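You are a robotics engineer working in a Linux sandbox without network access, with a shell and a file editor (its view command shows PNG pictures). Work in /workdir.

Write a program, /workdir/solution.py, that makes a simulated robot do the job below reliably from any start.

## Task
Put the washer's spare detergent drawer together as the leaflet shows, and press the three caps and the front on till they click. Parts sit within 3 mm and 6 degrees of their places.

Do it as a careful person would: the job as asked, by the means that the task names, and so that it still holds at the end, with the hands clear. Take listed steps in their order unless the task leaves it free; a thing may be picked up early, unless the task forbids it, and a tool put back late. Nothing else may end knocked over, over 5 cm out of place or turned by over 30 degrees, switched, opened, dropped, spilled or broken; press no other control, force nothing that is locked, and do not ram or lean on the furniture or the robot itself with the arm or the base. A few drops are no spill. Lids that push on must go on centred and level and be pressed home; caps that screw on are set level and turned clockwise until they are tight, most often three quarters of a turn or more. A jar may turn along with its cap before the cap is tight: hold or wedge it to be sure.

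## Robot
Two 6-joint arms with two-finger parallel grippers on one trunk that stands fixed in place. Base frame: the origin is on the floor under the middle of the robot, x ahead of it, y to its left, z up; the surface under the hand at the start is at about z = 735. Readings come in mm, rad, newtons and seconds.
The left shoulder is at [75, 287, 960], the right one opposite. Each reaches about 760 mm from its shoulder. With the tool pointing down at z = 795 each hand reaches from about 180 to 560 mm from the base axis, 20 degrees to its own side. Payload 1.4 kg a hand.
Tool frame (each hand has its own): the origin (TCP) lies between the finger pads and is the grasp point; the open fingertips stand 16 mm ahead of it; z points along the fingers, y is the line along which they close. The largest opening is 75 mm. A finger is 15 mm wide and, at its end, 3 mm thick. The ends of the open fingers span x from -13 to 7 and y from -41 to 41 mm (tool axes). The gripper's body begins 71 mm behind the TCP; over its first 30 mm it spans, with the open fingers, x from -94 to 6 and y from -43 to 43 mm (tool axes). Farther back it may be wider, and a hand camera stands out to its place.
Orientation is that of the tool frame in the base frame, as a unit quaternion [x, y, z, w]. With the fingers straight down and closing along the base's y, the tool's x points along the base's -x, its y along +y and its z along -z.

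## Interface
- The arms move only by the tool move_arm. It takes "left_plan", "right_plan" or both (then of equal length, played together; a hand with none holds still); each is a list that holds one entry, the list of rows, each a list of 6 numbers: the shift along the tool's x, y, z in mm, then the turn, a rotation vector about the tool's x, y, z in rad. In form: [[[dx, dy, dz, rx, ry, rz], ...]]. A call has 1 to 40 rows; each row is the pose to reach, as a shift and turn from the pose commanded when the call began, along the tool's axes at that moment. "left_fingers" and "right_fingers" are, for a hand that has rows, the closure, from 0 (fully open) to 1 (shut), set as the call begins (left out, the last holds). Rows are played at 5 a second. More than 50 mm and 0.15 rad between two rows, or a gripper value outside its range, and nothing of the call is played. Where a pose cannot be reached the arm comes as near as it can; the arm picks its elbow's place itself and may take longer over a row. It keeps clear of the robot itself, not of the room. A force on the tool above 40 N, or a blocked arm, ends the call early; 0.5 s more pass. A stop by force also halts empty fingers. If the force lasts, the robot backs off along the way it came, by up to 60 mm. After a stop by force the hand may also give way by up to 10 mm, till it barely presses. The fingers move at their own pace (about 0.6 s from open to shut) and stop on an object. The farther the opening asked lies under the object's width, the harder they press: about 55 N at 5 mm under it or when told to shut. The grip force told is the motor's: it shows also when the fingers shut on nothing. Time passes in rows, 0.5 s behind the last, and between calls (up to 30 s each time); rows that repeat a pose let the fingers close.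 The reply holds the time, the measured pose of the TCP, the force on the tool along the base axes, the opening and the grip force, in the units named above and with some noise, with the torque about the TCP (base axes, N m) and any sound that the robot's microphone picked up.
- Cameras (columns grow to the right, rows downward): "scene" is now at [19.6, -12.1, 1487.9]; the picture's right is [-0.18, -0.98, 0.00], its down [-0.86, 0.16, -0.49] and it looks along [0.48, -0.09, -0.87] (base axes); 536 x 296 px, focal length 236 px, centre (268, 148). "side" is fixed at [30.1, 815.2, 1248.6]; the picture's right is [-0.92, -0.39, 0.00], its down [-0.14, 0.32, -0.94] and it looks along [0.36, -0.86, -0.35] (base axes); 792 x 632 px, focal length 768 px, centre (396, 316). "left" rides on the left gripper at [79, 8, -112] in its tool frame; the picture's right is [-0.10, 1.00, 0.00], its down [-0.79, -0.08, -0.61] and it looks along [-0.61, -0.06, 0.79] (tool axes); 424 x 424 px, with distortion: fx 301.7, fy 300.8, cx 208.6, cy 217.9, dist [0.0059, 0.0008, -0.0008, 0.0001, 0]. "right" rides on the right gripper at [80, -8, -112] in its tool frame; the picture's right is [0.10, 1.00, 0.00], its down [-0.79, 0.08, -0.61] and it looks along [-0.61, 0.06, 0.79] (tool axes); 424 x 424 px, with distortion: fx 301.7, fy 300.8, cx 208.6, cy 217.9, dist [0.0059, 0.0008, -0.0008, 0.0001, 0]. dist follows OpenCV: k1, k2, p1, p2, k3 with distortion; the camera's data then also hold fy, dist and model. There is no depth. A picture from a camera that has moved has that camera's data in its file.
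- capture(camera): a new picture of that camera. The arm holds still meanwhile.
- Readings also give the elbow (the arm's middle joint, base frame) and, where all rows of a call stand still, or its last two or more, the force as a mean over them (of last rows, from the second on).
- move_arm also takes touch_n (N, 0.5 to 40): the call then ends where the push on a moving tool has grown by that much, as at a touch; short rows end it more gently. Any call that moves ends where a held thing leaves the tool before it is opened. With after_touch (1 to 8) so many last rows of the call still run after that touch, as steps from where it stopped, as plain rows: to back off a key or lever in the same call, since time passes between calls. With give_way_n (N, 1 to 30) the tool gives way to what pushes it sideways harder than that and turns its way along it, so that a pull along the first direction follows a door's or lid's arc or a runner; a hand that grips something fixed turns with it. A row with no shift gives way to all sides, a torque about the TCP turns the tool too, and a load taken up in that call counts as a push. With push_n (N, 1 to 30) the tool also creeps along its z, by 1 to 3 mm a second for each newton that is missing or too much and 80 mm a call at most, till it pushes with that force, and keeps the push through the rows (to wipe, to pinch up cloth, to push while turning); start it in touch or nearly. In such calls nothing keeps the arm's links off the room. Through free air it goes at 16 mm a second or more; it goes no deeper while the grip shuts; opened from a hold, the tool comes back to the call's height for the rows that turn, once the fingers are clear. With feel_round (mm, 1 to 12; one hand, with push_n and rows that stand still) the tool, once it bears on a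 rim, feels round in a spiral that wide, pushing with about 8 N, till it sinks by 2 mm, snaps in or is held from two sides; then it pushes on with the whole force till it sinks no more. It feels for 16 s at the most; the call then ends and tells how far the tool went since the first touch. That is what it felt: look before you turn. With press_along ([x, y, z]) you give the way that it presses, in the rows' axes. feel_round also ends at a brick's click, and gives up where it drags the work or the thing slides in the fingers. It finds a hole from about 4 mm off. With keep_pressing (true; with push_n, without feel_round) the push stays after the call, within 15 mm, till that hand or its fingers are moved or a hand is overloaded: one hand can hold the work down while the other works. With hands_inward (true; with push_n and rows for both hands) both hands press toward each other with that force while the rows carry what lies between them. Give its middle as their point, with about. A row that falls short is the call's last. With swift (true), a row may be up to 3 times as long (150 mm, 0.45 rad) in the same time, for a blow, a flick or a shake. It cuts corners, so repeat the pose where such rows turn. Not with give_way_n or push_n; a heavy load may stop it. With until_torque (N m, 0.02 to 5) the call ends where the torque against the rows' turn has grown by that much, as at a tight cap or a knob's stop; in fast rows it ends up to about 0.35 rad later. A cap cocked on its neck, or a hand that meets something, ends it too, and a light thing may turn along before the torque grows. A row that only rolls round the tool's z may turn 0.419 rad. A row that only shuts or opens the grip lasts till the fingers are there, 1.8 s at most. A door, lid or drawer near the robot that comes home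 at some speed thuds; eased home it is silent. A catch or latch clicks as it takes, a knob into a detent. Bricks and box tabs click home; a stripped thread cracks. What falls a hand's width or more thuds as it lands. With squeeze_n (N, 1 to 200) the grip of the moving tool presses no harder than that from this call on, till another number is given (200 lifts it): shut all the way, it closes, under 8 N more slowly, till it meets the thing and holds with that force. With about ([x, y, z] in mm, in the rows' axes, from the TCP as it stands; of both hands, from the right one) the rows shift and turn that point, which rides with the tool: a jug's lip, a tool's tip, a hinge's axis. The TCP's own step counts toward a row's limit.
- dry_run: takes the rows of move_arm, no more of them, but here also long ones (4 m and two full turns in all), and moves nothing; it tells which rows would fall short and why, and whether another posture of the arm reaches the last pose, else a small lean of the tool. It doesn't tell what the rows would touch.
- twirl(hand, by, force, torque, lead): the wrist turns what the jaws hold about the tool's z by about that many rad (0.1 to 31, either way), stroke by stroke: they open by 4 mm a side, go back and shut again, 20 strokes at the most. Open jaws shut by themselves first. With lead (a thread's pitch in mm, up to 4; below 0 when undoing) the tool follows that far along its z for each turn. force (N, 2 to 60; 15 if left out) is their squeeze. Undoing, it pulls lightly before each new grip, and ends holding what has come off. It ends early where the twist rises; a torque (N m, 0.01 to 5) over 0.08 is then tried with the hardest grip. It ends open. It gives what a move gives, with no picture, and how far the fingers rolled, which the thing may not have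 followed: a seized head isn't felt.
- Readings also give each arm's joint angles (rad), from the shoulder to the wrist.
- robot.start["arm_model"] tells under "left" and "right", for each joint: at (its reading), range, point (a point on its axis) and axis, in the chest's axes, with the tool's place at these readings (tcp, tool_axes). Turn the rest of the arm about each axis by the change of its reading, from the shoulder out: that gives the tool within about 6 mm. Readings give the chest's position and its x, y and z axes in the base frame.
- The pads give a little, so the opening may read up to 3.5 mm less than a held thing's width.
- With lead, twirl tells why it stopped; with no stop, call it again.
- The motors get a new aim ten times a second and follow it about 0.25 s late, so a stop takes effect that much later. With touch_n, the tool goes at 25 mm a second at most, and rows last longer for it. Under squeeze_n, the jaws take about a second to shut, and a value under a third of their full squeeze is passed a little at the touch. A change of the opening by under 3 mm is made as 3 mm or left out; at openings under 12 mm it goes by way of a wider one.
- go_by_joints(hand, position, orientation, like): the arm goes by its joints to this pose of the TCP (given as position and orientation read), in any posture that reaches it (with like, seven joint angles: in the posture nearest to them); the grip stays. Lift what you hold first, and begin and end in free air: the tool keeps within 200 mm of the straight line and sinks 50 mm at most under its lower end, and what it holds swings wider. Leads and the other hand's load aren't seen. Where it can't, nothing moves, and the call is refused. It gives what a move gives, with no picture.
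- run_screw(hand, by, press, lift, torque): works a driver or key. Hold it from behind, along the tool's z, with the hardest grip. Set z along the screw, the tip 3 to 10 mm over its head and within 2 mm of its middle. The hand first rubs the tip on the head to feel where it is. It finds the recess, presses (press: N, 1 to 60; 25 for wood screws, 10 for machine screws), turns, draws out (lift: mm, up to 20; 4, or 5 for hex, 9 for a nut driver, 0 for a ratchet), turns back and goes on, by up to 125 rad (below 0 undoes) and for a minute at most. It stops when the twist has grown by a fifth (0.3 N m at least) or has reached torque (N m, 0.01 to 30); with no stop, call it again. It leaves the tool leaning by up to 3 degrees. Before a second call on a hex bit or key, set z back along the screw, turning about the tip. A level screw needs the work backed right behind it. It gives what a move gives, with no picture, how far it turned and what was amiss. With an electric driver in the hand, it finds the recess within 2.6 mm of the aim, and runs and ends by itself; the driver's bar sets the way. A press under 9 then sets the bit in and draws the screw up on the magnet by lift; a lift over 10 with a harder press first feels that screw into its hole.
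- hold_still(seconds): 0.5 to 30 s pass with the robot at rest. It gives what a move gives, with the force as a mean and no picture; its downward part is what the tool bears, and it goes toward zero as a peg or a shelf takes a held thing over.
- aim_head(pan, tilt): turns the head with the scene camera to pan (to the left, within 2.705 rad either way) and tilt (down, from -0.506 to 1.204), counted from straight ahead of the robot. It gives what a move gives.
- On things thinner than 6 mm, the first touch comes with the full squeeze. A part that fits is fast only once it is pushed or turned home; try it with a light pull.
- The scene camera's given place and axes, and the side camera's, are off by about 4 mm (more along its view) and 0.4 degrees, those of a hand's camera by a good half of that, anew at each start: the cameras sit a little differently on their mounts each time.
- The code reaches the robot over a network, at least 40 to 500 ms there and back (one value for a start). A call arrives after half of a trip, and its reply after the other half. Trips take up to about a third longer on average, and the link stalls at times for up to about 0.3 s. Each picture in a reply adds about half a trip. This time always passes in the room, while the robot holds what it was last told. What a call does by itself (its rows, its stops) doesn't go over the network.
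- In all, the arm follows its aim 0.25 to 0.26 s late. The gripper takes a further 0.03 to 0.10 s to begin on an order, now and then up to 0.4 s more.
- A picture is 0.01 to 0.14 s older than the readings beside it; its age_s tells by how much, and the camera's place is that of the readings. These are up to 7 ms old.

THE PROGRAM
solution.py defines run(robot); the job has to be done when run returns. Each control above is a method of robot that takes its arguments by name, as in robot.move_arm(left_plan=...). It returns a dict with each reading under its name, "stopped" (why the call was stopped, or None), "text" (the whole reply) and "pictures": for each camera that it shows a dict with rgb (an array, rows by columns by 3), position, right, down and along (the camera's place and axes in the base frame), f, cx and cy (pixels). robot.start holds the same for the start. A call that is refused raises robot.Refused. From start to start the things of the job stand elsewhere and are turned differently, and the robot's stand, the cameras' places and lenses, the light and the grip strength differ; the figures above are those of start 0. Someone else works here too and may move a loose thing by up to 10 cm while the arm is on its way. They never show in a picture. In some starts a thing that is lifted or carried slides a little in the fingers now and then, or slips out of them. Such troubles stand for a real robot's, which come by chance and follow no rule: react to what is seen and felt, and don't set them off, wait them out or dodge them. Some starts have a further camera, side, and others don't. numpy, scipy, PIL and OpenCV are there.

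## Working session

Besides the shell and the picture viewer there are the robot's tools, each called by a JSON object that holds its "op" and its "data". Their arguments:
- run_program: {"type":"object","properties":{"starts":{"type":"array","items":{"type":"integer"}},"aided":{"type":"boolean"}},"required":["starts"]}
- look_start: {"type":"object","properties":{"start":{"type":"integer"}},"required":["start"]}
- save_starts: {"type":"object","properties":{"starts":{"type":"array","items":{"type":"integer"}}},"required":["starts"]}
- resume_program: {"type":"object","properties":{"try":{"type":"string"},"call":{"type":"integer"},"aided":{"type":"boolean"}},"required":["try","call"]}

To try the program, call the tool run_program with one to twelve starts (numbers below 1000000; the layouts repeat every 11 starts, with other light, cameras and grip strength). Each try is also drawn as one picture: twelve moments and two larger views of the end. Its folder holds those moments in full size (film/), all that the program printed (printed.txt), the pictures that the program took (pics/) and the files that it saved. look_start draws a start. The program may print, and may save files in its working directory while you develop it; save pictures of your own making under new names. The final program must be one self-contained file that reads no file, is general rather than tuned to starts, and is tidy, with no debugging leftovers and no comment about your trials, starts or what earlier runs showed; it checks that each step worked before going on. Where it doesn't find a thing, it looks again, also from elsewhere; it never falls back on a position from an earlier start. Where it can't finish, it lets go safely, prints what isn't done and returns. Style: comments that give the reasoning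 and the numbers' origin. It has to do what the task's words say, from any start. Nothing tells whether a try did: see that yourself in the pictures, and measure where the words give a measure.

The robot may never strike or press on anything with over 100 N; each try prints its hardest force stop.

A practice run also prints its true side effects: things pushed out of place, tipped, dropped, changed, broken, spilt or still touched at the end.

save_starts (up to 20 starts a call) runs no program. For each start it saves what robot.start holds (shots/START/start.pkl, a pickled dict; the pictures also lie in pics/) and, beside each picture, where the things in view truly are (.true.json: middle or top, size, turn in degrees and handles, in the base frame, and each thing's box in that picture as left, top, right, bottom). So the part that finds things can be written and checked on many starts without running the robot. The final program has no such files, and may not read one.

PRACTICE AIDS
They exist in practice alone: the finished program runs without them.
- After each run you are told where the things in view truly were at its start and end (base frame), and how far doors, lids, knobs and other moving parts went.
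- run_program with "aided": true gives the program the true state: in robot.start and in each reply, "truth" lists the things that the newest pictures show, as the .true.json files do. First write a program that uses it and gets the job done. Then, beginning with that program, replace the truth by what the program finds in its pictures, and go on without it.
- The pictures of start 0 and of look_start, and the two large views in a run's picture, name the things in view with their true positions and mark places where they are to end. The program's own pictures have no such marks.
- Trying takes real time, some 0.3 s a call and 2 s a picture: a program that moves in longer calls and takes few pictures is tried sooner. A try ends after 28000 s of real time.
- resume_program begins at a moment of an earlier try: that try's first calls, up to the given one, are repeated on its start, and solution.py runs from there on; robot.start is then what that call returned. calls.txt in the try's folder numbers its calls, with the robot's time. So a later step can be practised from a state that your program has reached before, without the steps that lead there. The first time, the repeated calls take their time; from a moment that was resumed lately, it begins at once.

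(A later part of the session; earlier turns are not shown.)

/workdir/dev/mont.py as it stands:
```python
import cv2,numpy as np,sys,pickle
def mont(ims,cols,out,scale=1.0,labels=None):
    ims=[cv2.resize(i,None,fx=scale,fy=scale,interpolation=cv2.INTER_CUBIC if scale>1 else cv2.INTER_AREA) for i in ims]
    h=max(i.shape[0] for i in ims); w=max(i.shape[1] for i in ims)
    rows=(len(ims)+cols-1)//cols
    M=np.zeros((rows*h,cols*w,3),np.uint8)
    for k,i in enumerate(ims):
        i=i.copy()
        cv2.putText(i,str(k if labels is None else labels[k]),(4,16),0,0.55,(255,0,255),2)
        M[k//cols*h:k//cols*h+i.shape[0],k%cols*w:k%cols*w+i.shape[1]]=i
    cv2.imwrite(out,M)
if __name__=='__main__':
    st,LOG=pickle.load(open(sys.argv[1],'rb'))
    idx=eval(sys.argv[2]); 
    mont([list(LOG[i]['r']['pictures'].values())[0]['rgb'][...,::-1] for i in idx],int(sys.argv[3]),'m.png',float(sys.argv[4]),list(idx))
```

View /workdir/z.png

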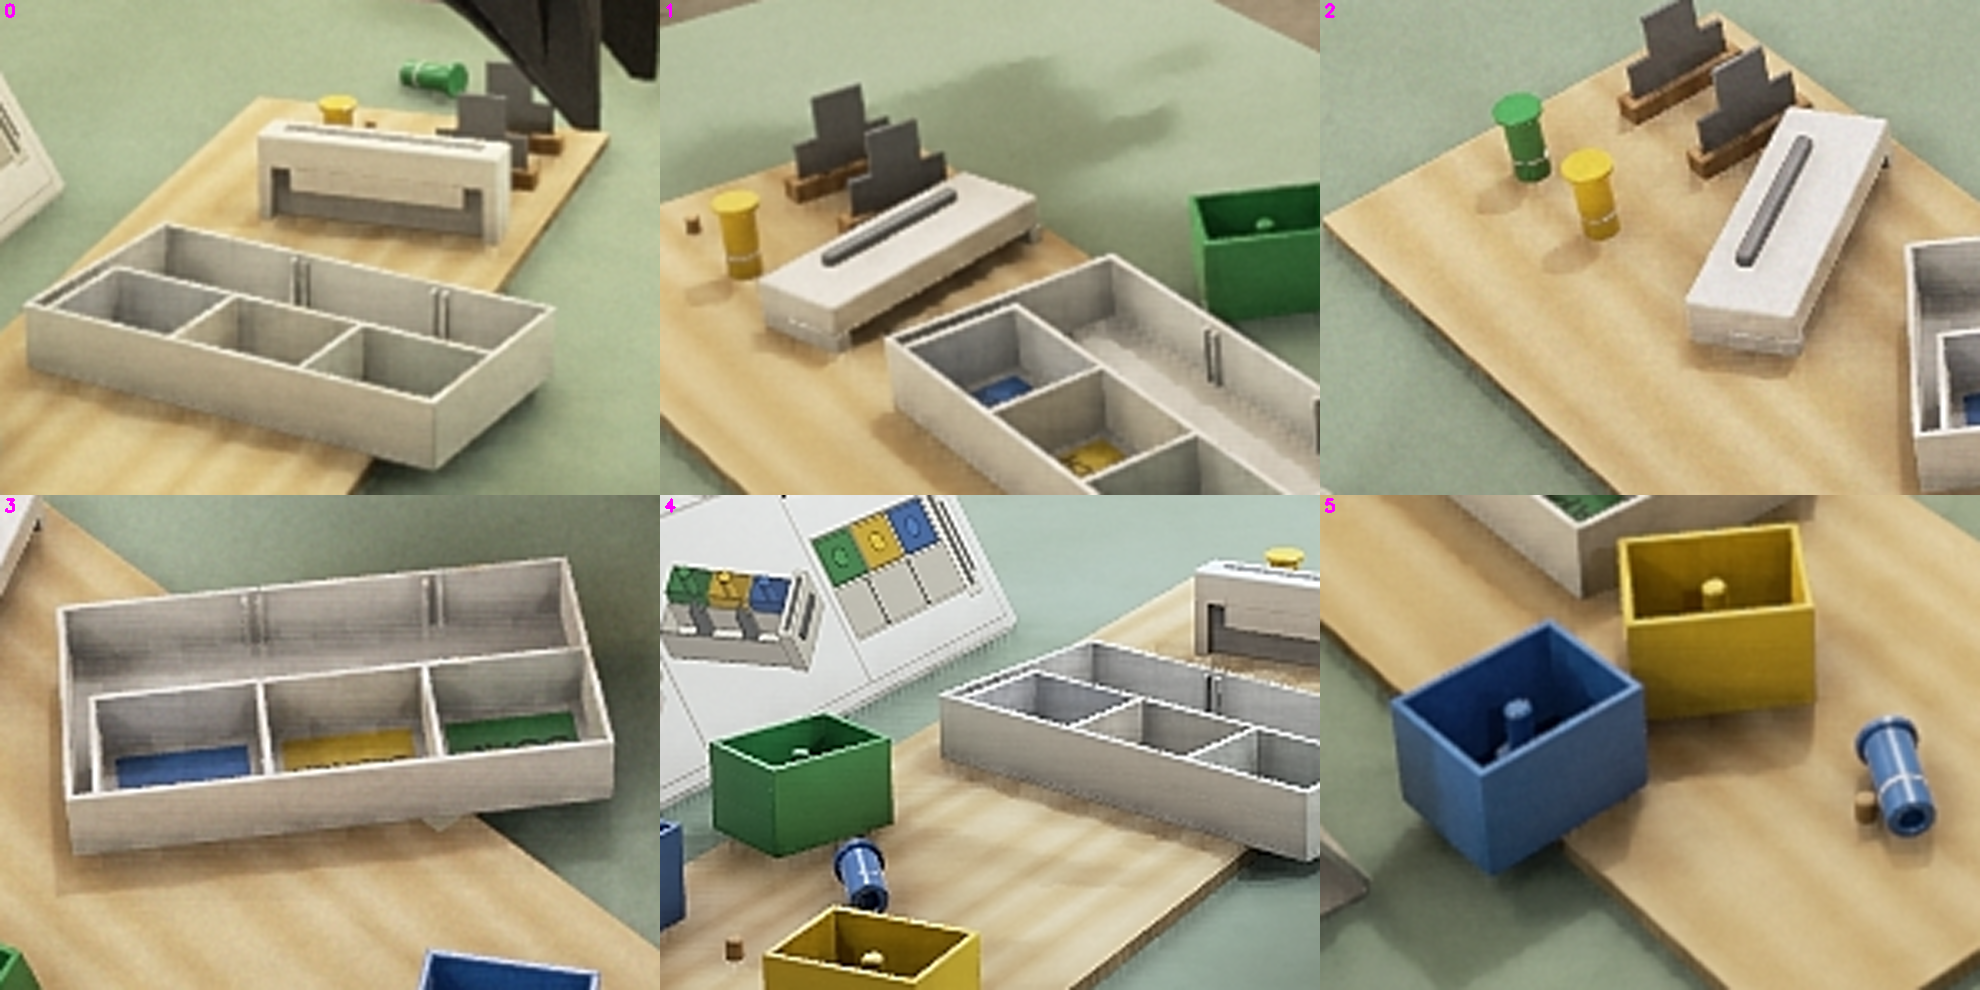

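```bash
cd /workdir; cat > dev/kin1.py <<'E'
import numpy as np, pickle, cv2, time
from scipy.spatial.transform import Rotation as Rot
np.set_printoptions(suppress=True,linewidth=200,precision=3)
def rotv(v): return cv2.Rodrigues(np.array(v,float))[0]
def logr(R): return Rot.from_matrix(R).as_rotvec()
def pose(R=None,p=(0,0,0)):
    T=np.eye(4)
    if R is not None: T[:3,:3]=R
    T[:3,3]=p
    return T
def inv(T):
    return pose(T[:3,:3].T,-T[:3,:3].T@T[:3,3])
def Rx(a): return rotv([a,0,0])
def Ry(a): return rotv([0,a,0])
def Rz(a): return rotv([0,0,a])
DOWN=np.diag([-1.,1,-1])
D=np.radians
J=[0,1,3,4,5,6]
class Kin:
    """q = (azimuth, shoulder, elbow, pitch, side, roll), the same for both arms"""
    def __init__(s,start,side):
        m=start['arm_model'][side]
        s.sign=np.array([-1,1,1,1,1,-1.]) if side=='left' else np.array([1,1,1,1,-1,1.])
        s.zero=np.array([0,0,0,0,np.pi/2,0])
        s.rng=np.sort((np.array(m['range'])[J]-s.zero[:,None])*s.sign[:,None],axis=1)
        s.base=np.array([60,300 if side=='left' else -300,960.])
        s.l0,s.l1,s.l2,s.l3,s.bend=20.,264.,252.24,74.,0.24017
        s.t=np.array([44.0,0,166.2])
    def canon(s,angles): return (np.array(angles)[J]-s.zero)*s.sign
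    def fk(s,q):
        a=q[1]; b=a+q[2]-s.bend; c=a+q[2]+q[3]
        r=s.l0+s.l1*np.sin(a)+s.l2*np.sin(b)+s.l3*np.sin(c); z=s.l1*np.cos(a)+s.l2*np.cos(b)+s.l3*np.cos(c)
        R=Rz(q[0])@Ry(c-np.pi)@Rx(q[4])@DOWN@Rz(q[5])
        return pose(R,s.base+[r*np.cos(q[0]),r*np.sin(q[0]),z]+R@s.t)
    def ik(s,T,margin=0.03):
        R=T[:3,:3]; W=T[:3,3]-R@s.t-s.base
        f=np.arctan2(W[1],W[0]); M=Rz(-f)@R
        w=np.arcsin(np.clip(M[1,2],-1,1)); c=np.arctan2(M[0,2],M[2,2])%(2*np.pi)
        roll=np.arctan2(M[1,0],M[1,1])
        r=np.hypot(W[0],W[1])-s.l0-s.l3*np.sin(c); z=W[2]-s.l3*np.cos(c)
        k=(r*r+z*z-s.l1**2-s.l2**2)/(2*s.l1*s.l2)
        if abs(k)>0.995: return None
        e=np.arccos(k); a=np.arctan2(r,z)-np.arctan2(s.l2*np.sin(e),s.l1+s.l2*np.cos(e))
        q=np.array([f,a,e+s.bend,c-a-e-s.bend,w,roll])
        if (q<s.rng[:,0]+margin).any() or (q>s.rng[:,1]-margin).any(): return None
        return q
def read_pose(r,side): return pose(Rot.from_quat(r[side+'_orientation']).as_matrix(),r[side+'_position'])
def cam_pose(p): return pose(Rot.from_matrix(np.array([p['right'],p['down'],p['along']]).T).as_matrix(),p['position'])
class Arm:
    def __init__(s,robot,side,start=None):
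        s.robot=robot; s.side=side; s.kin=Kin(start or robot.start,side)
        s.r=robot.start; s.cmd=read_pose(s.r,side)
        s.cam=None
        if side in s.r['pictures']: s.cam=inv(s.cmd)@cam_pose(s.r['pictures'][side])
    @property
    def T(s): return read_pose(s.r,s.side)
    @property
    def q(s): return s.kin.canon(s.r[s.side+'_joint angles'])
    def rows(s,Ts):
        I=inv(s.cmd)
        return [[*map(float,(I@T)[:3,3]),*map(float,logr((I@T)[:3,:3]))] for T in Ts]
    def play(s,Ts,fingers=None,**kw):
        for i in range(0,len(Ts),40):
            part=Ts[i:i+40]
            a={s.side+'_plan':[s.rows(part)]}
            if fingers is not None: a[s.side+'_fingers']=fingers
            s.r=s.robot.move_arm(**a,**kw); s.cmd=part[-1].copy()
            if s.r['stopped']: print('STOP',s.r['stopped']); break
        return s.r
    def line(s,T,step=30,rstep=0.1,hold=2,**kw):
        d=T[:3,3]-s.cmd[:3,3]; w=logr(T[:3,:3]@s.cmd[:3,:3].T)
        n=max(1,int(np.ceil(max(np.linalg.norm(d)/step,np.linalg.norm(w)/rstep))))
        return s.play([pose(rotv(w*k/n)@s.cmd[:3,:3],s.cmd[:3,3]+d*k/n) for k in range(1,n+1)]+[T]*hold,**kw)
    def joint(s,T,hold=2,**kw):
        q0=s.kin.ik(s.cmd,-1); q1=s.kin.ik(T)
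        if q1 is None: print('unreachable'); return None
        if q0 is None: q0=s.q
        n=1
        while True:
            Ts=[s.cmd]+[s.kin.fk(q0+(q1-q0)*k/n) for k in range(1,n+1)]
            if all(np.linalg.norm(a[:3,3]-b[:3,3])<40 and np.linalg.norm(logr(a[:3,:3].T@b[:3,:3]))<0.13 for a,b in zip(Ts,Ts[1:])): break
            n+=1
        return s.play(Ts[1:]+[T]*hold,**kw)
    def aim(s,target,R,dist,px=(208,130)):
        v=np.array([(px[0]-208.6)/301.7,(px[1]-217.9)/300.8,1]); v/=np.linalg.norm(v)
        pt=s.cam[:3,:3]@v*dist+s.cam[:3,3]
        return pose(R,np.array(target)-R@pt)
E
cat > dev/t.py <<'E'
from kin1 import *
st,LOG=pickle.load(open('../runs/004_start4/log.pkl','rb'))
for l in LOG:
    k=Kin(st,l['side']); r=l['r']; q=k.canon(r[l['side']+'_joint angles']); T=read_pose(r,l['side'])
    e=inv(k.fk(q))@T
    qc=k.ik(l['cmd'],-1)
    C=inv(T)@cam_pose(r['pictures'][l['side']])
    print(e[:3,3].round(1),np.degrees(logr(e[:3,:3])).round(2),'q-qc',np.degrees(q-qc).round(2),'ik',np.degrees(k.ik(T,-1)-q).round(2),C[:3,3].round(1),np.degrees(logr(C[:3,:3])).round(2))
print(k.rng)
E
cd dev; python3 t.py
```

```text
[0.2 0.2 0. ] [-0.03 -0.   -0.04] q-qc [ 0.24 -1.35  1.16  0.92  0.69 -0.38] ik [ 0.02 -0.06  0.12 -0.07  0.03 -0.03] [  80.4   -8.4 -111.5] [-30.5  -27.66  81.23]
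[0.3 0.4 0.3] [-0.07  0.03 -0.12] q-qc [-0.43  1.   -0.78  1.24  0.91 -0.61] ik [ 0.04  0.03  0.04 -0.05  0.06 -0.08] [  80.1   -8.6 -110.8] [-30.55 -27.75  81.19]
[-0.4  0.2  0.4] [-0.03 -0.   -0.04] q-qc [-0.35 -1.96  2.2  -1.24 -0.58  0.55] ik [ 0.04  0.02  0.05 -0.04  0.01  0.  ] [  80.3   -9.  -111.4] [-30.63 -27.6   81.18]
[ 0.4  0.  -0.2] [0.07 0.02 0.02] q-qc [ 0.17  1.2  -0.76  0.84 -0.58  0.56] ik [-0.04 -0.1   0.11 -0.07 -0.04 -0.02] [  80.2   -9.  -111.1] [-30.66 -27.62  81.2 ]
[-0.4  0.3  0.4] [-0.08  0.06  0.01] q-qc [ 0.22  1.29 -0.95  1.04 -0.95 -0.77] ik [ 0.09  0.11 -0.12  0.09 -0.02  0.07] [  80.8   -8.2 -111.2] [-30.54 -27.79  81.26]
[-0.1  0.1  0.1] [-0.   -0.04  0.06] q-qc [-0.2  -1.08  1.04 -0.74  0.68 -0.71] ik [-0.   -0.    0.01 -0.04 -0.    0.06] [  80.4   -8.8 -111.3] [-30.46 -27.68  81.22]
[0.2 0.2 0.1] [-0.04 -0.02  0.05] q-qc [ 0.33  1.7  -1.17  0.93  0.5  -0.78] ik [ 0.03 -0.03  0.07 -0.08  0.01  0.08] [  80.4   -8.8 -110.8] [-30.35 -27.81  81.25]
[-0.1 -0.1  0.2] [ 0.1   0.02 -0.02] q-qc [ 0.38  1.44 -0.77  0.73  0.5  -0.59] ik [-0.02  0.09 -0.09  0.1   0.03 -0.04] [  80.4   -8.8 -111.2] [-30.57 -27.79  81.25]
[ 0.  -0.1  0.3] [ 0.05 -0.03 -0.04] q-qc [-0.13  1.2  -1.06  1.16  0.54  0.55] ik [ 0.02  0.04  0.03 -0.09 -0.07 -0.02] [  80.8   -8.9 -111.3] [-30.54 -27.64  81.18]
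[-0.1 -0.3  0.1] [ 0.08  0.02 -0.07] q-qc [ 0.21 -0.86  0.62 -0.07 -0.7  -0.69] ik [-0.02  0.05 -0.04  0.07  0.01 -0.09] [  80.3   -8.8 -111.3] [-30.49 -27.83  81.29]
[-0.6 -0.2 -0.3] [-0.06 -0.11 -0.03] q-qc [-0.09 -0.96  1.02 -0.5  -0.58  1.09] ik [-0.06 -0.06  0.01 -0.08 -0.02 -0.09] [  80.4   -8.7 -111.6] [-30.39 -27.77  81.11]
[0.4 0.2 0.3] [-0.06  0.05 -0.  ] q-qc [-0.04 -1.28  1.31 -0.69 -0.58  0.76] ik [ 0.   -0.02  0.1  -0.03  0.05  0.  ] [  80.4   -9.1 -111.3] [-30.44 -27.7   81.07]
[-0.4  0.5  0.1] [-0.05 -0.1  -0.08] q-qc [ 0.38  1.2  -0.6   0.58 -0.7   0.66] ik [ 0.06 -0.05  0.08 -0.06  0.1  -0.02] [  80.3   -9.  -111.3] [-30.45 -27.67  81.19]
[ 0.3 -0.1  0.5] [ 0.02 -0.06  0.02] q-qc [-0.27 -0.75 -0.01 -0.3   0.79  0.69] ik [-0.06  0.03  0.06 -0.11  0.06 -0.05] [  80.5   -8.9 -111.4] [-30.61 -27.57  81.16]
[0.2 0.1 0.1] [-0.01  0.07  0.11] q-qc [ 0.03 -1.04  0.91  0.88 -0.74  0.47] ik [-0.01  0.04 -0.02  0.05  0.01  0.1 ] [  78.2    8.9 -111.7] [-28.41 -31.44  91.69]
[-0.1  0.3  0. ] [-0.08 -0.04 -0.06] q-qc [-0.07  1.02 -0.11 -1.    0.41  0.45] ik [ 0.01 -0.01  0.02 -0.03  0.09 -0.05] [  78.4    9.6 -111.7] [-28.17 -31.36  91.84]
[-0.3  0.3  0.1] [-0.04  0.04  0.01] q-qc [ 0.47  1.19 -0.55 -0.44  0.3  -0.64] ik [-0.01  0.1  -0.14  0.05  0.06 -0.  ] [  78.6    9.  -111.8] [-28.36 -31.45  91.85]
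[-0.   0.3 -0.1] [-0.02 -0.04  0.04] q-qc [ 0.45  1.13 -0.72  0.43 -0.79  0.89] ik [-0.01 -0.06  0.05  0.01  0.05  0.02] [  78.2    8.8 -111.7] [-28.41 -31.24  91.74]
[ 0.2 -0.2  0.1] [0.03 0.02 0.03] q-qc [ 0.06 -1.06  0.47 -0.16  0.49 -0.71] ik [-0.02 -0.    0.05 -0.02 -0.02  0.01] [  77.8    9.3 -111.9] [-28.28 -31.33  91.88]
[[-3.019  2.583]
 [-1.536  2.059]
 [ 0.035  3.054]
 [-1.536  1.536]
 [-1.536  1.536]
 [-2.059  2.059]]
```

```bash
cd /workdir; cat > dev/x2.py <<'E'
LOG=[]; SW=[]
def snap(robot,arm,tag,cam=None):
    c=robot.capture(camera=cam or arm.side)
    r=dict(arm.r); r.update(c)
    LOG.append(dict(tag=tag,side=arm.side,r=r,cmd=arm.cmd.copy()))
    print(len(LOG)-1,tag)
def run(robot):
    L=Arm(robot,'left'); R=Arm(robot,'right')
    tr={t['name']:t for t in robot.start['truth']}
    def view(a,tag,tgt,yaw,tilt,dist,px=(208,130),roll=0,side=0,zmin=835):
        T=a.aim(tgt,Rz(D(yaw))@Ry(D(-tilt))@Rx(D(side))@DOWN@Rz(D(roll)),dist,px)
        if T[2,3]<zmin: print('low',tag,T[2,3]); return
        r=a.joint(T)
        if r is None: print(tag,yaw,tilt,T[:3,3]); return
        snap(robot,a,tag)
    sh=[456,-11,762]
    # leaflet
    for tgt,dist,tilt in[([760,-30,880],400,50),([780,50,920],300,55),([780,-100,920],300,55),([740,40,830],280,45),([740,-90,830],280,45)]:
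        view(L,'leaf',tgt,-25,tilt,dist,(208,100))
    # shell from many sides
    for yaw,tilt,dist,roll in[(-35,20,330,0),(-35,25,280,30),(-35,25,280,-50),(-35,25,280,-90),(-35,25,280,90)]:
        view(L,'shell',sh,yaw,tilt,dist,(208,110),roll)
    for yaw,tilt,dist,roll in[(-35,25,200,0),(-35,25,200,-55),(-35,25,200,40)]:
        view(L,'shell',[430,30,770],yaw,tilt,dist,(208,110),roll)
    # inner side of the front
    view(L,'front',[452,-221,770],-55,50,260,(208,130),20,zmin=815)
    # sweep
    view(L,'sw',sh,-35,25,280,(208,110),-20)
    q0=L.kin.ik(L.cmd)
    seq=list(np.arange(0,3.01,0.25))+list(np.arange(2.75,-3.01,-0.25))+list(np.arange(-2.75,1.1,0.25))
    for i,d in enumerate(seq):
        q=q0+D(d)*np.array([0.4,1,-1,1,1,1])
        L.play([L.kin.fk(q)]*2)
        SW.append((q,L.q,L.r['left_wrist_force'],L.r['clock']))
        if i%3==0: snap(robot,L,'sw')
    for k in range(3):
        L.r=robot.hold_still(seconds=2); SW.append((q,L.q,L.r['left_wrist_force'],L.r['clock']))
    # the right gripper from the left camera
    L.joint(pose(Rz(D(-60))@Ry(D(-55))@DOWN,[330,60,1000]))
    for yaw in(0,45,90,135,-45):
        R.joint(pose(Rz(D(yaw))@DOWN,[400,-130,940]))
        snap(robot,R,'grip','left')
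        LOG[-1]['side']='left'
    R.play([R.cmd]*4,fingers=1.0)
    snap(robot,R,'shut')
    R.joint(pose(Rz(D(90))@DOWN,[400,-130,940])); snap(robot,R,'grip','left')
    for f in (0.75,0.5,0.25,0):
        R.play([R.cmd]*4,fingers=f); print(f,R.r['right_width']); snap(robot,R,'w')
    L.joint(pose(DOWN,[270,450,990]))
    for yaw,tilt,dist,roll in[(35,20,330,0),(35,25,280,30),(35,25,280,-50),(35,25,280,-90),(35,25,280,90)]:
        view(R,'shell',sh,yaw,tilt,dist,(208,110),roll)
    for yaw,tilt,dist,roll in[(25,20,200,0),(25,20,200,-65),(25,20,200,25),(25,20,200,100)]:
        view(R,'shell',[456,-110,770],yaw,tilt,dist,(208,110),roll)
    for yaw,tilt,dist,roll,side in[(10,10,220,100,-35),(10,10,220,-80,35),(10,40,220,10,0)]:
        view(R,'front',[452,-221,770],yaw,tilt,dist,(208,130),roll,side)
    pickle.dump((robot.start,LOG),open('log.pkl','wb'))
    pickle.dump(SW,open('sw.pkl','wb'))
E
cat dev/kin1.py dev/x2.py > solution.py
```

```text
(no output)
```

{"op": "run_program", "data": {"starts": [4], "aided": true}}

```text
start 4: the program ran to its end; ended at 180 s after 146 calls; force stops 0; side effects: none; picture: runs/005_start4/film.png
truly, at the start (base frame, mm): detergent drawer shell middle [456.0, -11.0, 762.0], turned -91.0 degrees; divider middle [415.0, -295.0, 772.0], turned -91.0 degrees; divider middle [414.0, -355.0, 772.0], turned -91.0 degrees; green insert middle [381.0, 210.0, 767.0], turned -14.0 degrees; yellow insert middle [454.0, 390.0, 763.0], turned -106.0 degrees; blue insert middle [600.0, -93.0, 767.0], turned 73.0 degrees; green siphon cap middle [486.0, -369.0, 755.0], turned 89.0 degrees; yellow siphon cap middle [505.0, -297.0, 765.0], turned -91.0 degrees; blue siphon cap middle [523.0, 283.0, 765.0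], turned -91.0 degrees; drawer front middle [452.0, -221.0, 770.0], turned -91.0 degrees; small orange t-shirt middle [501.0, 568.0, 766.0], its own corners (two of the hem, then the upper outer ends) [[469.0, 557.0, 744.0], [495.0, 550.0, 736.0], [559.0, 482.0, 736.0], [474.0, 668.0, 737.0]], the middle of its top edge [545.0, 585.0, 737.0], 21% lying open; small folded t-shirt middle [308.0, 827.0, 766.0], turned -89.0 degrees; small folded t-shirt middle [307.0, 830.0, 745.0], turned -91.0 degrees
truly, at the end (base frame, mm): detergent drawer shell middle [456.0, -11.0, 762.0], turned -91.0 degrees; divider middle [415.0, -295.0, 772.0], turned -91.0 degrees; divider middle [414.0, -355.0, 772.0], turned -91.0 degrees; green insert middle [381.0, 210.0, 767.0], turned -14.0 degrees; yellow insert middle [454.0, 390.0, 763.0], turned -106.0 degrees; blue insert middle [600.0, -93.0, 767.0], turned 73.0 degrees; green siphon cap middle [486.0, -369.0, 755.0], turned 89.0 degrees; yellow siphon cap middle [505.0, -297.0, 765.0], turned -91.0 degrees; blue siphon cap middle [523.0, 283.0, 765.0], turned -91.0 degrees; drawer front middle [452.0, -221.0, 770.0], turned -91.0 degrees; washer drawer parts board middle [486.0, -21.0, 745.0], turned -91.0 degrees; small orange t-shirt middle [501.0, 568.0, 766.0], its own corners (two of the hem, then the upper outer ends) [[469.0, 557.0, 744.0], [495.0, 550.0, 736.0], [559.0, 482.0, 736.0], [474.0, 668.0, 737.0]], the middle of its top edge [545.0, 585.0, 737.0], 21% lying open; card box leaflet middle [459.0, -370.0, 548.0], turned -90.0 degrees; detergent drawer leaflet middle [776.0, -26.0, 868.0], turned -90.0 degrees; small folded t-shirt middle [308.0, 827.0, 766.0], turned -89.0 degrees
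0 leaf
1 leaf
unreachable
leaf -25 55 [ 646.329  -37.693 1016.646]
2 leaf
unreachable
leaf -25 45 [639.189 -43.688 941.157]
3 shell
4 shell
5 shell
6 shell
7 shell
8 shell
9 shell
10 shell
11 front
12 sw
13 sw
14 sw
15 sw
16 sw
17 sw
18 sw
19 sw
20 sw
21 sw
22 sw
23 sw
24 sw
25 sw
26 sw
27 sw
28 sw
29 sw
30 sw
31 grip
32 grip
33 grip
34 grip
35 grip
36 shut
37 grip
0.75 19.0
38 w
0.5 37.0
39 w
0.25 56.0
40 w
0 75.0
41 w
42 shell
43 shell
44 shell
45 shell
46 shell
47 shell
48 shell
49 shell
50 shell
unreachable
front 10 10 [ 430.528 -170.829  846.14 ]
51 front
52 front
```

```bash
cd /workdir; python3 - <<'E'
import pickle,sys,cv2,numpy as np
sys.path.insert(0,'dev')
from mont import mont
st,LOG=pickle.load(open('runs/005_start4/log.pkl','rb'))
g=lambda i:list(LOG[i]['r']['pictures'].values())[0]['rgb'][...,::-1]
mont([g(i)[:330][::-1,::-1].copy() for i in(0,1,2)]+[g(11)[:330]],2,'z.png',2.3)
idx=list(range(3,13))+list(range(31,53))
mont([g(i)[:340] for i in idx],6,'m.png',0.78,idx)
SW=pickle.load(open('runs/005_start4/sw.pkl','rb'))
np.set_printoptions(suppress=True,linewidth=200,precision=2)
for c,q,F,t in SW: print(np.degrees(c-SW[0][0]),np.degrees(q-c),F,t)
E
```

```text
[0. 0. 0. 0. 0. 0.] [-0.13  0.9   1.22 -0.78 -0.5   0.53] [-0.1, -0.3, -2.2] 40.5
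[ 0.1   0.25 -0.25  0.25  0.25  0.25] [-0.12  0.65  1.47 -1.03 -0.75  0.28] [-1.0, 0.3, -1.9] 41.6
[ 0.2  0.5 -0.5  0.5  0.5  0.5] [-0.22  0.4   1.5  -1.06 -0.49  0.03] [-0.7, -0.3, -1.0] 42.5
[ 0.3   0.75 -0.75  0.75  0.75  0.75] [-0.32  0.15  1.17 -0.79 -0.68 -0.22] [-2.6, 0.9, -1.5] 43.5
[ 0.4  1.  -1.   1.   1.   1. ] [-0.42  0.02  1.19 -0.87 -0.53 -0.35] [-2.4, 1.8, -1.7] 44.6
[ 0.5   1.25 -1.25  1.25  1.25  1.25] [-0.23 -0.23  0.87 -0.6  -0.78 -0.6 ] [-3.4, 1.7, -1.0] 45.7
[ 0.6  1.5 -1.5  1.5  1.5  1.5] [-0.22 -0.48  1.01 -0.68 -0.74 -0.57] [-3.2, 2.0, -1.7] 46.6
[ 0.7   1.75 -1.75  1.75  1.75  1.75] [-0.32 -0.73  1.26 -0.93 -0.65 -0.47] [-3.6, 1.7, -0.8] 47.8
[ 0.8  2.  -2.   2.   2.   2. ] [-0.25 -0.98  1.33 -0.78 -0.9  -0.44] [-3.9, 3.1, -2.6] 48.8
[ 0.9   2.25 -2.25  2.25  2.25  2.25] [-0.35 -1.23  1.18 -0.8  -0.35 -0.69] [-4.9, 2.7, -0.4] 49.8
[ 1.   2.5 -2.5  2.5  2.5  2.5] [-0.22 -1.25  1.32 -0.94 -0.6  -0.53] [-3.9, 2.5, -1.2] 50.9
[ 1.1   2.75 -2.75  2.75  2.75  2.75] [-0.32 -1.04  0.88 -0.73 -0.44 -0.67] [-3.7, 3.1, -1.1] 51.9
[ 1.2  3.  -3.   3.   3.   3. ] [-0.36 -1.18  1.13 -0.98 -0.69 -0.75] [-3.9, 2.0, -1.2] 52.9
[ 1.1   2.75 -2.75  2.75  2.75  2.75] [-0.26 -0.93  0.88 -0.73 -0.39 -0.5 ] [-4.5, 3.1, -0.2] 54.0
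[ 1.   2.5 -2.5  2.5  2.5  2.5] [-0.16 -0.79  0.63 -0.36 -0.19 -0.25] [-2.6, 1.8, -0.7] 54.9
[ 0.9   2.25 -2.25  2.25  2.25  2.25] [-0.06 -0.54  0.38 -0.23  0.06 -0.11] [-0.7, 0.7, 1.3] 55.9
[ 0.8  2.  -2.   2.   2.   2. ] [-0.02 -0.29  0.13  0.02  0.31  0.14] [-0.7, 0.6, -0.8] 57.0
[ 0.7   1.75 -1.75  1.75  1.75  1.75] [-0.03 -0.04 -0.12  0.27  0.44  0.39] [-0.4, 0.0, -0.3] 58.0
[ 0.6  1.5 -1.5  1.5  1.5  1.5] [ 0.07  0.21 -0.25  0.52  0.58  0.47] [0.7, 0.2, -0.4] 59.0
[ 0.5   1.25 -1.25  1.25  1.25  1.25] [ 0.17  0.46 -0.5   0.66  0.31  0.6 ] [1.7, -1.1, 1.3] 60.1
[ 0.4  1.  -1.   1.   1.   1. ] [ 0.15  0.71 -0.75  0.91  0.56  0.74] [1.8, -1.6, 0.8] 61.1
[ 0.3   0.75 -0.75  0.75  0.75  0.75] [ 0.25  0.9  -1.    1.16  0.52  0.41] [1.7, -1.5, 0.1] 62.1
[ 0.2  0.5 -0.5  0.5  0.5  0.5] [ 0.35  1.15 -1.2   1.12  0.66  0.55] [3.6, -2.2, 0.3] 63.2
[ 0.1   0.25 -0.25  0.25  0.25  0.25] [ 0.34  1.4  -1.05  1.09  0.85  0.51] [3.7, -2.9, 0.5] 64.2
[0. 0. 0. 0. 0. 0.] [ 0.44  1.53 -1.07  1.16  0.59  0.36] [4.2, -2.4, 0.3] 65.2
[-0.1  -0.25  0.25 -0.25 -0.25 -0.25] [ 0.48  1.27 -0.92  0.9   0.72  0.33] [5.3, -2.3, -0.1] 66.3
[-0.2 -0.5  0.5 -0.5 -0.5 -0.5] [ 0.58  1.35 -0.99  1.03  0.28  0.58] [3.7, -2.7, 0.6] 67.3
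[-0.3  -0.75  0.75 -0.75 -0.75 -0.75] [ 0.57  1.6  -1.24  1.17  0.53  0.83] [4.1, -2.0, 0.4] 68.3
[-0.4 -1.   1.  -1.  -1.  -1. ] [ 0.55  1.33 -0.86  0.73  0.61  0.79] [3.0, -2.8, 0.8] 69.5
[-0.5  -1.25  1.25 -1.25 -1.25 -1.25] [ 0.65  1.58 -0.94  0.81  0.35  0.64] [4.2, -2.7, 0.5] 70.4
[-0.6 -1.5  1.5 -1.5 -1.5 -1.5] [ 0.47  1.6  -1.19  1.06  0.6   0.54] [4.4, -2.3, 0.3] 71.4
[-0.7  -1.75  1.75 -1.75 -1.75 -1.75] [ 0.57  1.68 -1.44  1.31  0.56  0.39] [4.5, -1.2, 0.0] 72.5
[-0.8 -2.   2.  -2.  -2.  -2. ] [ 0.49  1.41 -1.    0.81  0.47  0.64] [3.6, -3.6, 0.6] 73.5
[-0.9  -2.25  2.25 -2.25 -2.25 -2.25] [ 0.48  1.66 -1.25  1.06  0.66  0.61] [2.7, -1.5, -0.4] 74.5
[-1.  -2.5  2.5 -2.5 -2.5 -2.5] [ 0.46  1.4  -1.16  1.26  0.51  0.46] [4.3, -3.7, 0.7] 75.6
[-1.1  -2.75  2.75 -2.75 -2.75 -2.75] [ 0.39  1.08 -0.72  0.71  0.76  0.3 ] [3.3, -3.1, 1.1] 76.6
[-1.2 -3.   3.  -3.  -3.  -3. ] [ 0.26  1.33 -0.97  0.96  0.89  0.38] [3.3, -2.5, 0.4] 77.7
[-1.1  -2.75  2.75 -2.75 -2.75 -2.75] [ 0.16  1.08 -0.72  0.71  0.41  0.13] [2.8, -1.2, 0.5] 78.8
[-1.  -2.5  2.5 -2.5 -2.5 -2.5] [ 0.18  0.94 -0.47  0.46  0.16 -0.06] [2.0, -2.3, 0.6] 79.8
[-0.9  -2.25  2.25 -2.25 -2.25 -2.25] [ 0.19  0.69 -0.22  0.21 -0.09 -0.31] [0.5, -0.5, -0.4] 80.9
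[-0.8 -2.   2.  -2.  -2.  -2. ] [ 0.15  0.44  0.03  0.01 -0.34 -0.33] [-0.6, 0.0, -0.2] 82.0
[-0.7  -1.75  1.75 -1.75 -1.75 -1.75] [-0.01  0.19  0.16 -0.24 -0.36 -0.58] [-0.1, 1.1, -1.1] 83.0
[-0.6 -1.5  1.5 -1.5 -1.5 -1.5] [-0.05 -0.06  0.41 -0.49 -0.72 -0.66] [-1.8, 0.0, -1.3] 83.9
[-0.5  -1.25  1.25 -1.25 -1.25 -1.25] [-0.15 -0.31  0.66 -0.74 -0.68 -0.68] [-2.5, 0.6, -1.4] 85.0
[-0.4 -1.   1.  -1.  -1.  -1. ] [-0.25 -0.56  0.91 -0.99 -0.59 -0.64] [-1.8, 2.2, -1.7] 86.0
[-0.3  -0.75  0.75 -0.75 -0.75 -0.75] [-0.24 -0.75  0.99 -0.72 -0.55 -0.49] [-2.9, 2.2, -1.1] 87.0
[-0.2 -0.5  0.5 -0.5 -0.5 -0.5] [-0.11 -1.    0.9  -0.74 -0.8  -0.34] [-4.1, 2.3, -0.7] 88.1
[-0.1  -0.25  0.25 -0.25 -0.25 -0.25] [-0.21 -1.14  1.09 -0.71 -0.65 -0.31] [-4.3, 1.6, -1.3] 89.1
[0. 0. 0. 0. 0. 0.] [-0.31 -1.16  1.22 -0.78 -0.39 -0.56] [-4.7, 2.0, -1.5] 90.1
[ 0.1   0.25 -0.25  0.25  0.25  0.25] [-0.12 -1.35  1.47 -1.03 -0.58 -0.58] [-4.7, 2.6, -0.6] 91.2
[ 0.2  0.5 -0.5  0.5  0.5  0.5] [-0.22 -1.26  1.32 -0.94 -0.43 -0.54] [-3.3, 3.1, -1.5] 92.2
[ 0.3   0.75 -0.75  0.75  0.75  0.75] [-0.15 -0.71  0.77 -0.62 -0.68 -0.5 ] [-4.1, 2.7, -0.8] 93.2
[ 0.4  1.  -1.   1.   1.   1. ] [-0.25 -0.9   0.85 -0.64 -0.64 -0.35] [-3.4, 1.4, -1.3] 94.4
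[ 0.4  1.  -1.   1.   1.   1. ] [-0.25 -0.9   0.85 -0.64 -0.64 -0.35] [-4.1, 1.5, -0.9] 97.0
[ 0.4  1.  -1.   1.   1.   1. ] [-0.25 -0.9   0.85 -0.64 -0.64 -0.35] [-3.0, 1.8, -0.4] 99.5
[ 0.4  1.  -1.   1.   1.   1. ] [-0.25 -0.9   0.85 -0.64 -0.64 -0.35] [-3.8, 2.2, -1.6] 102.1
```

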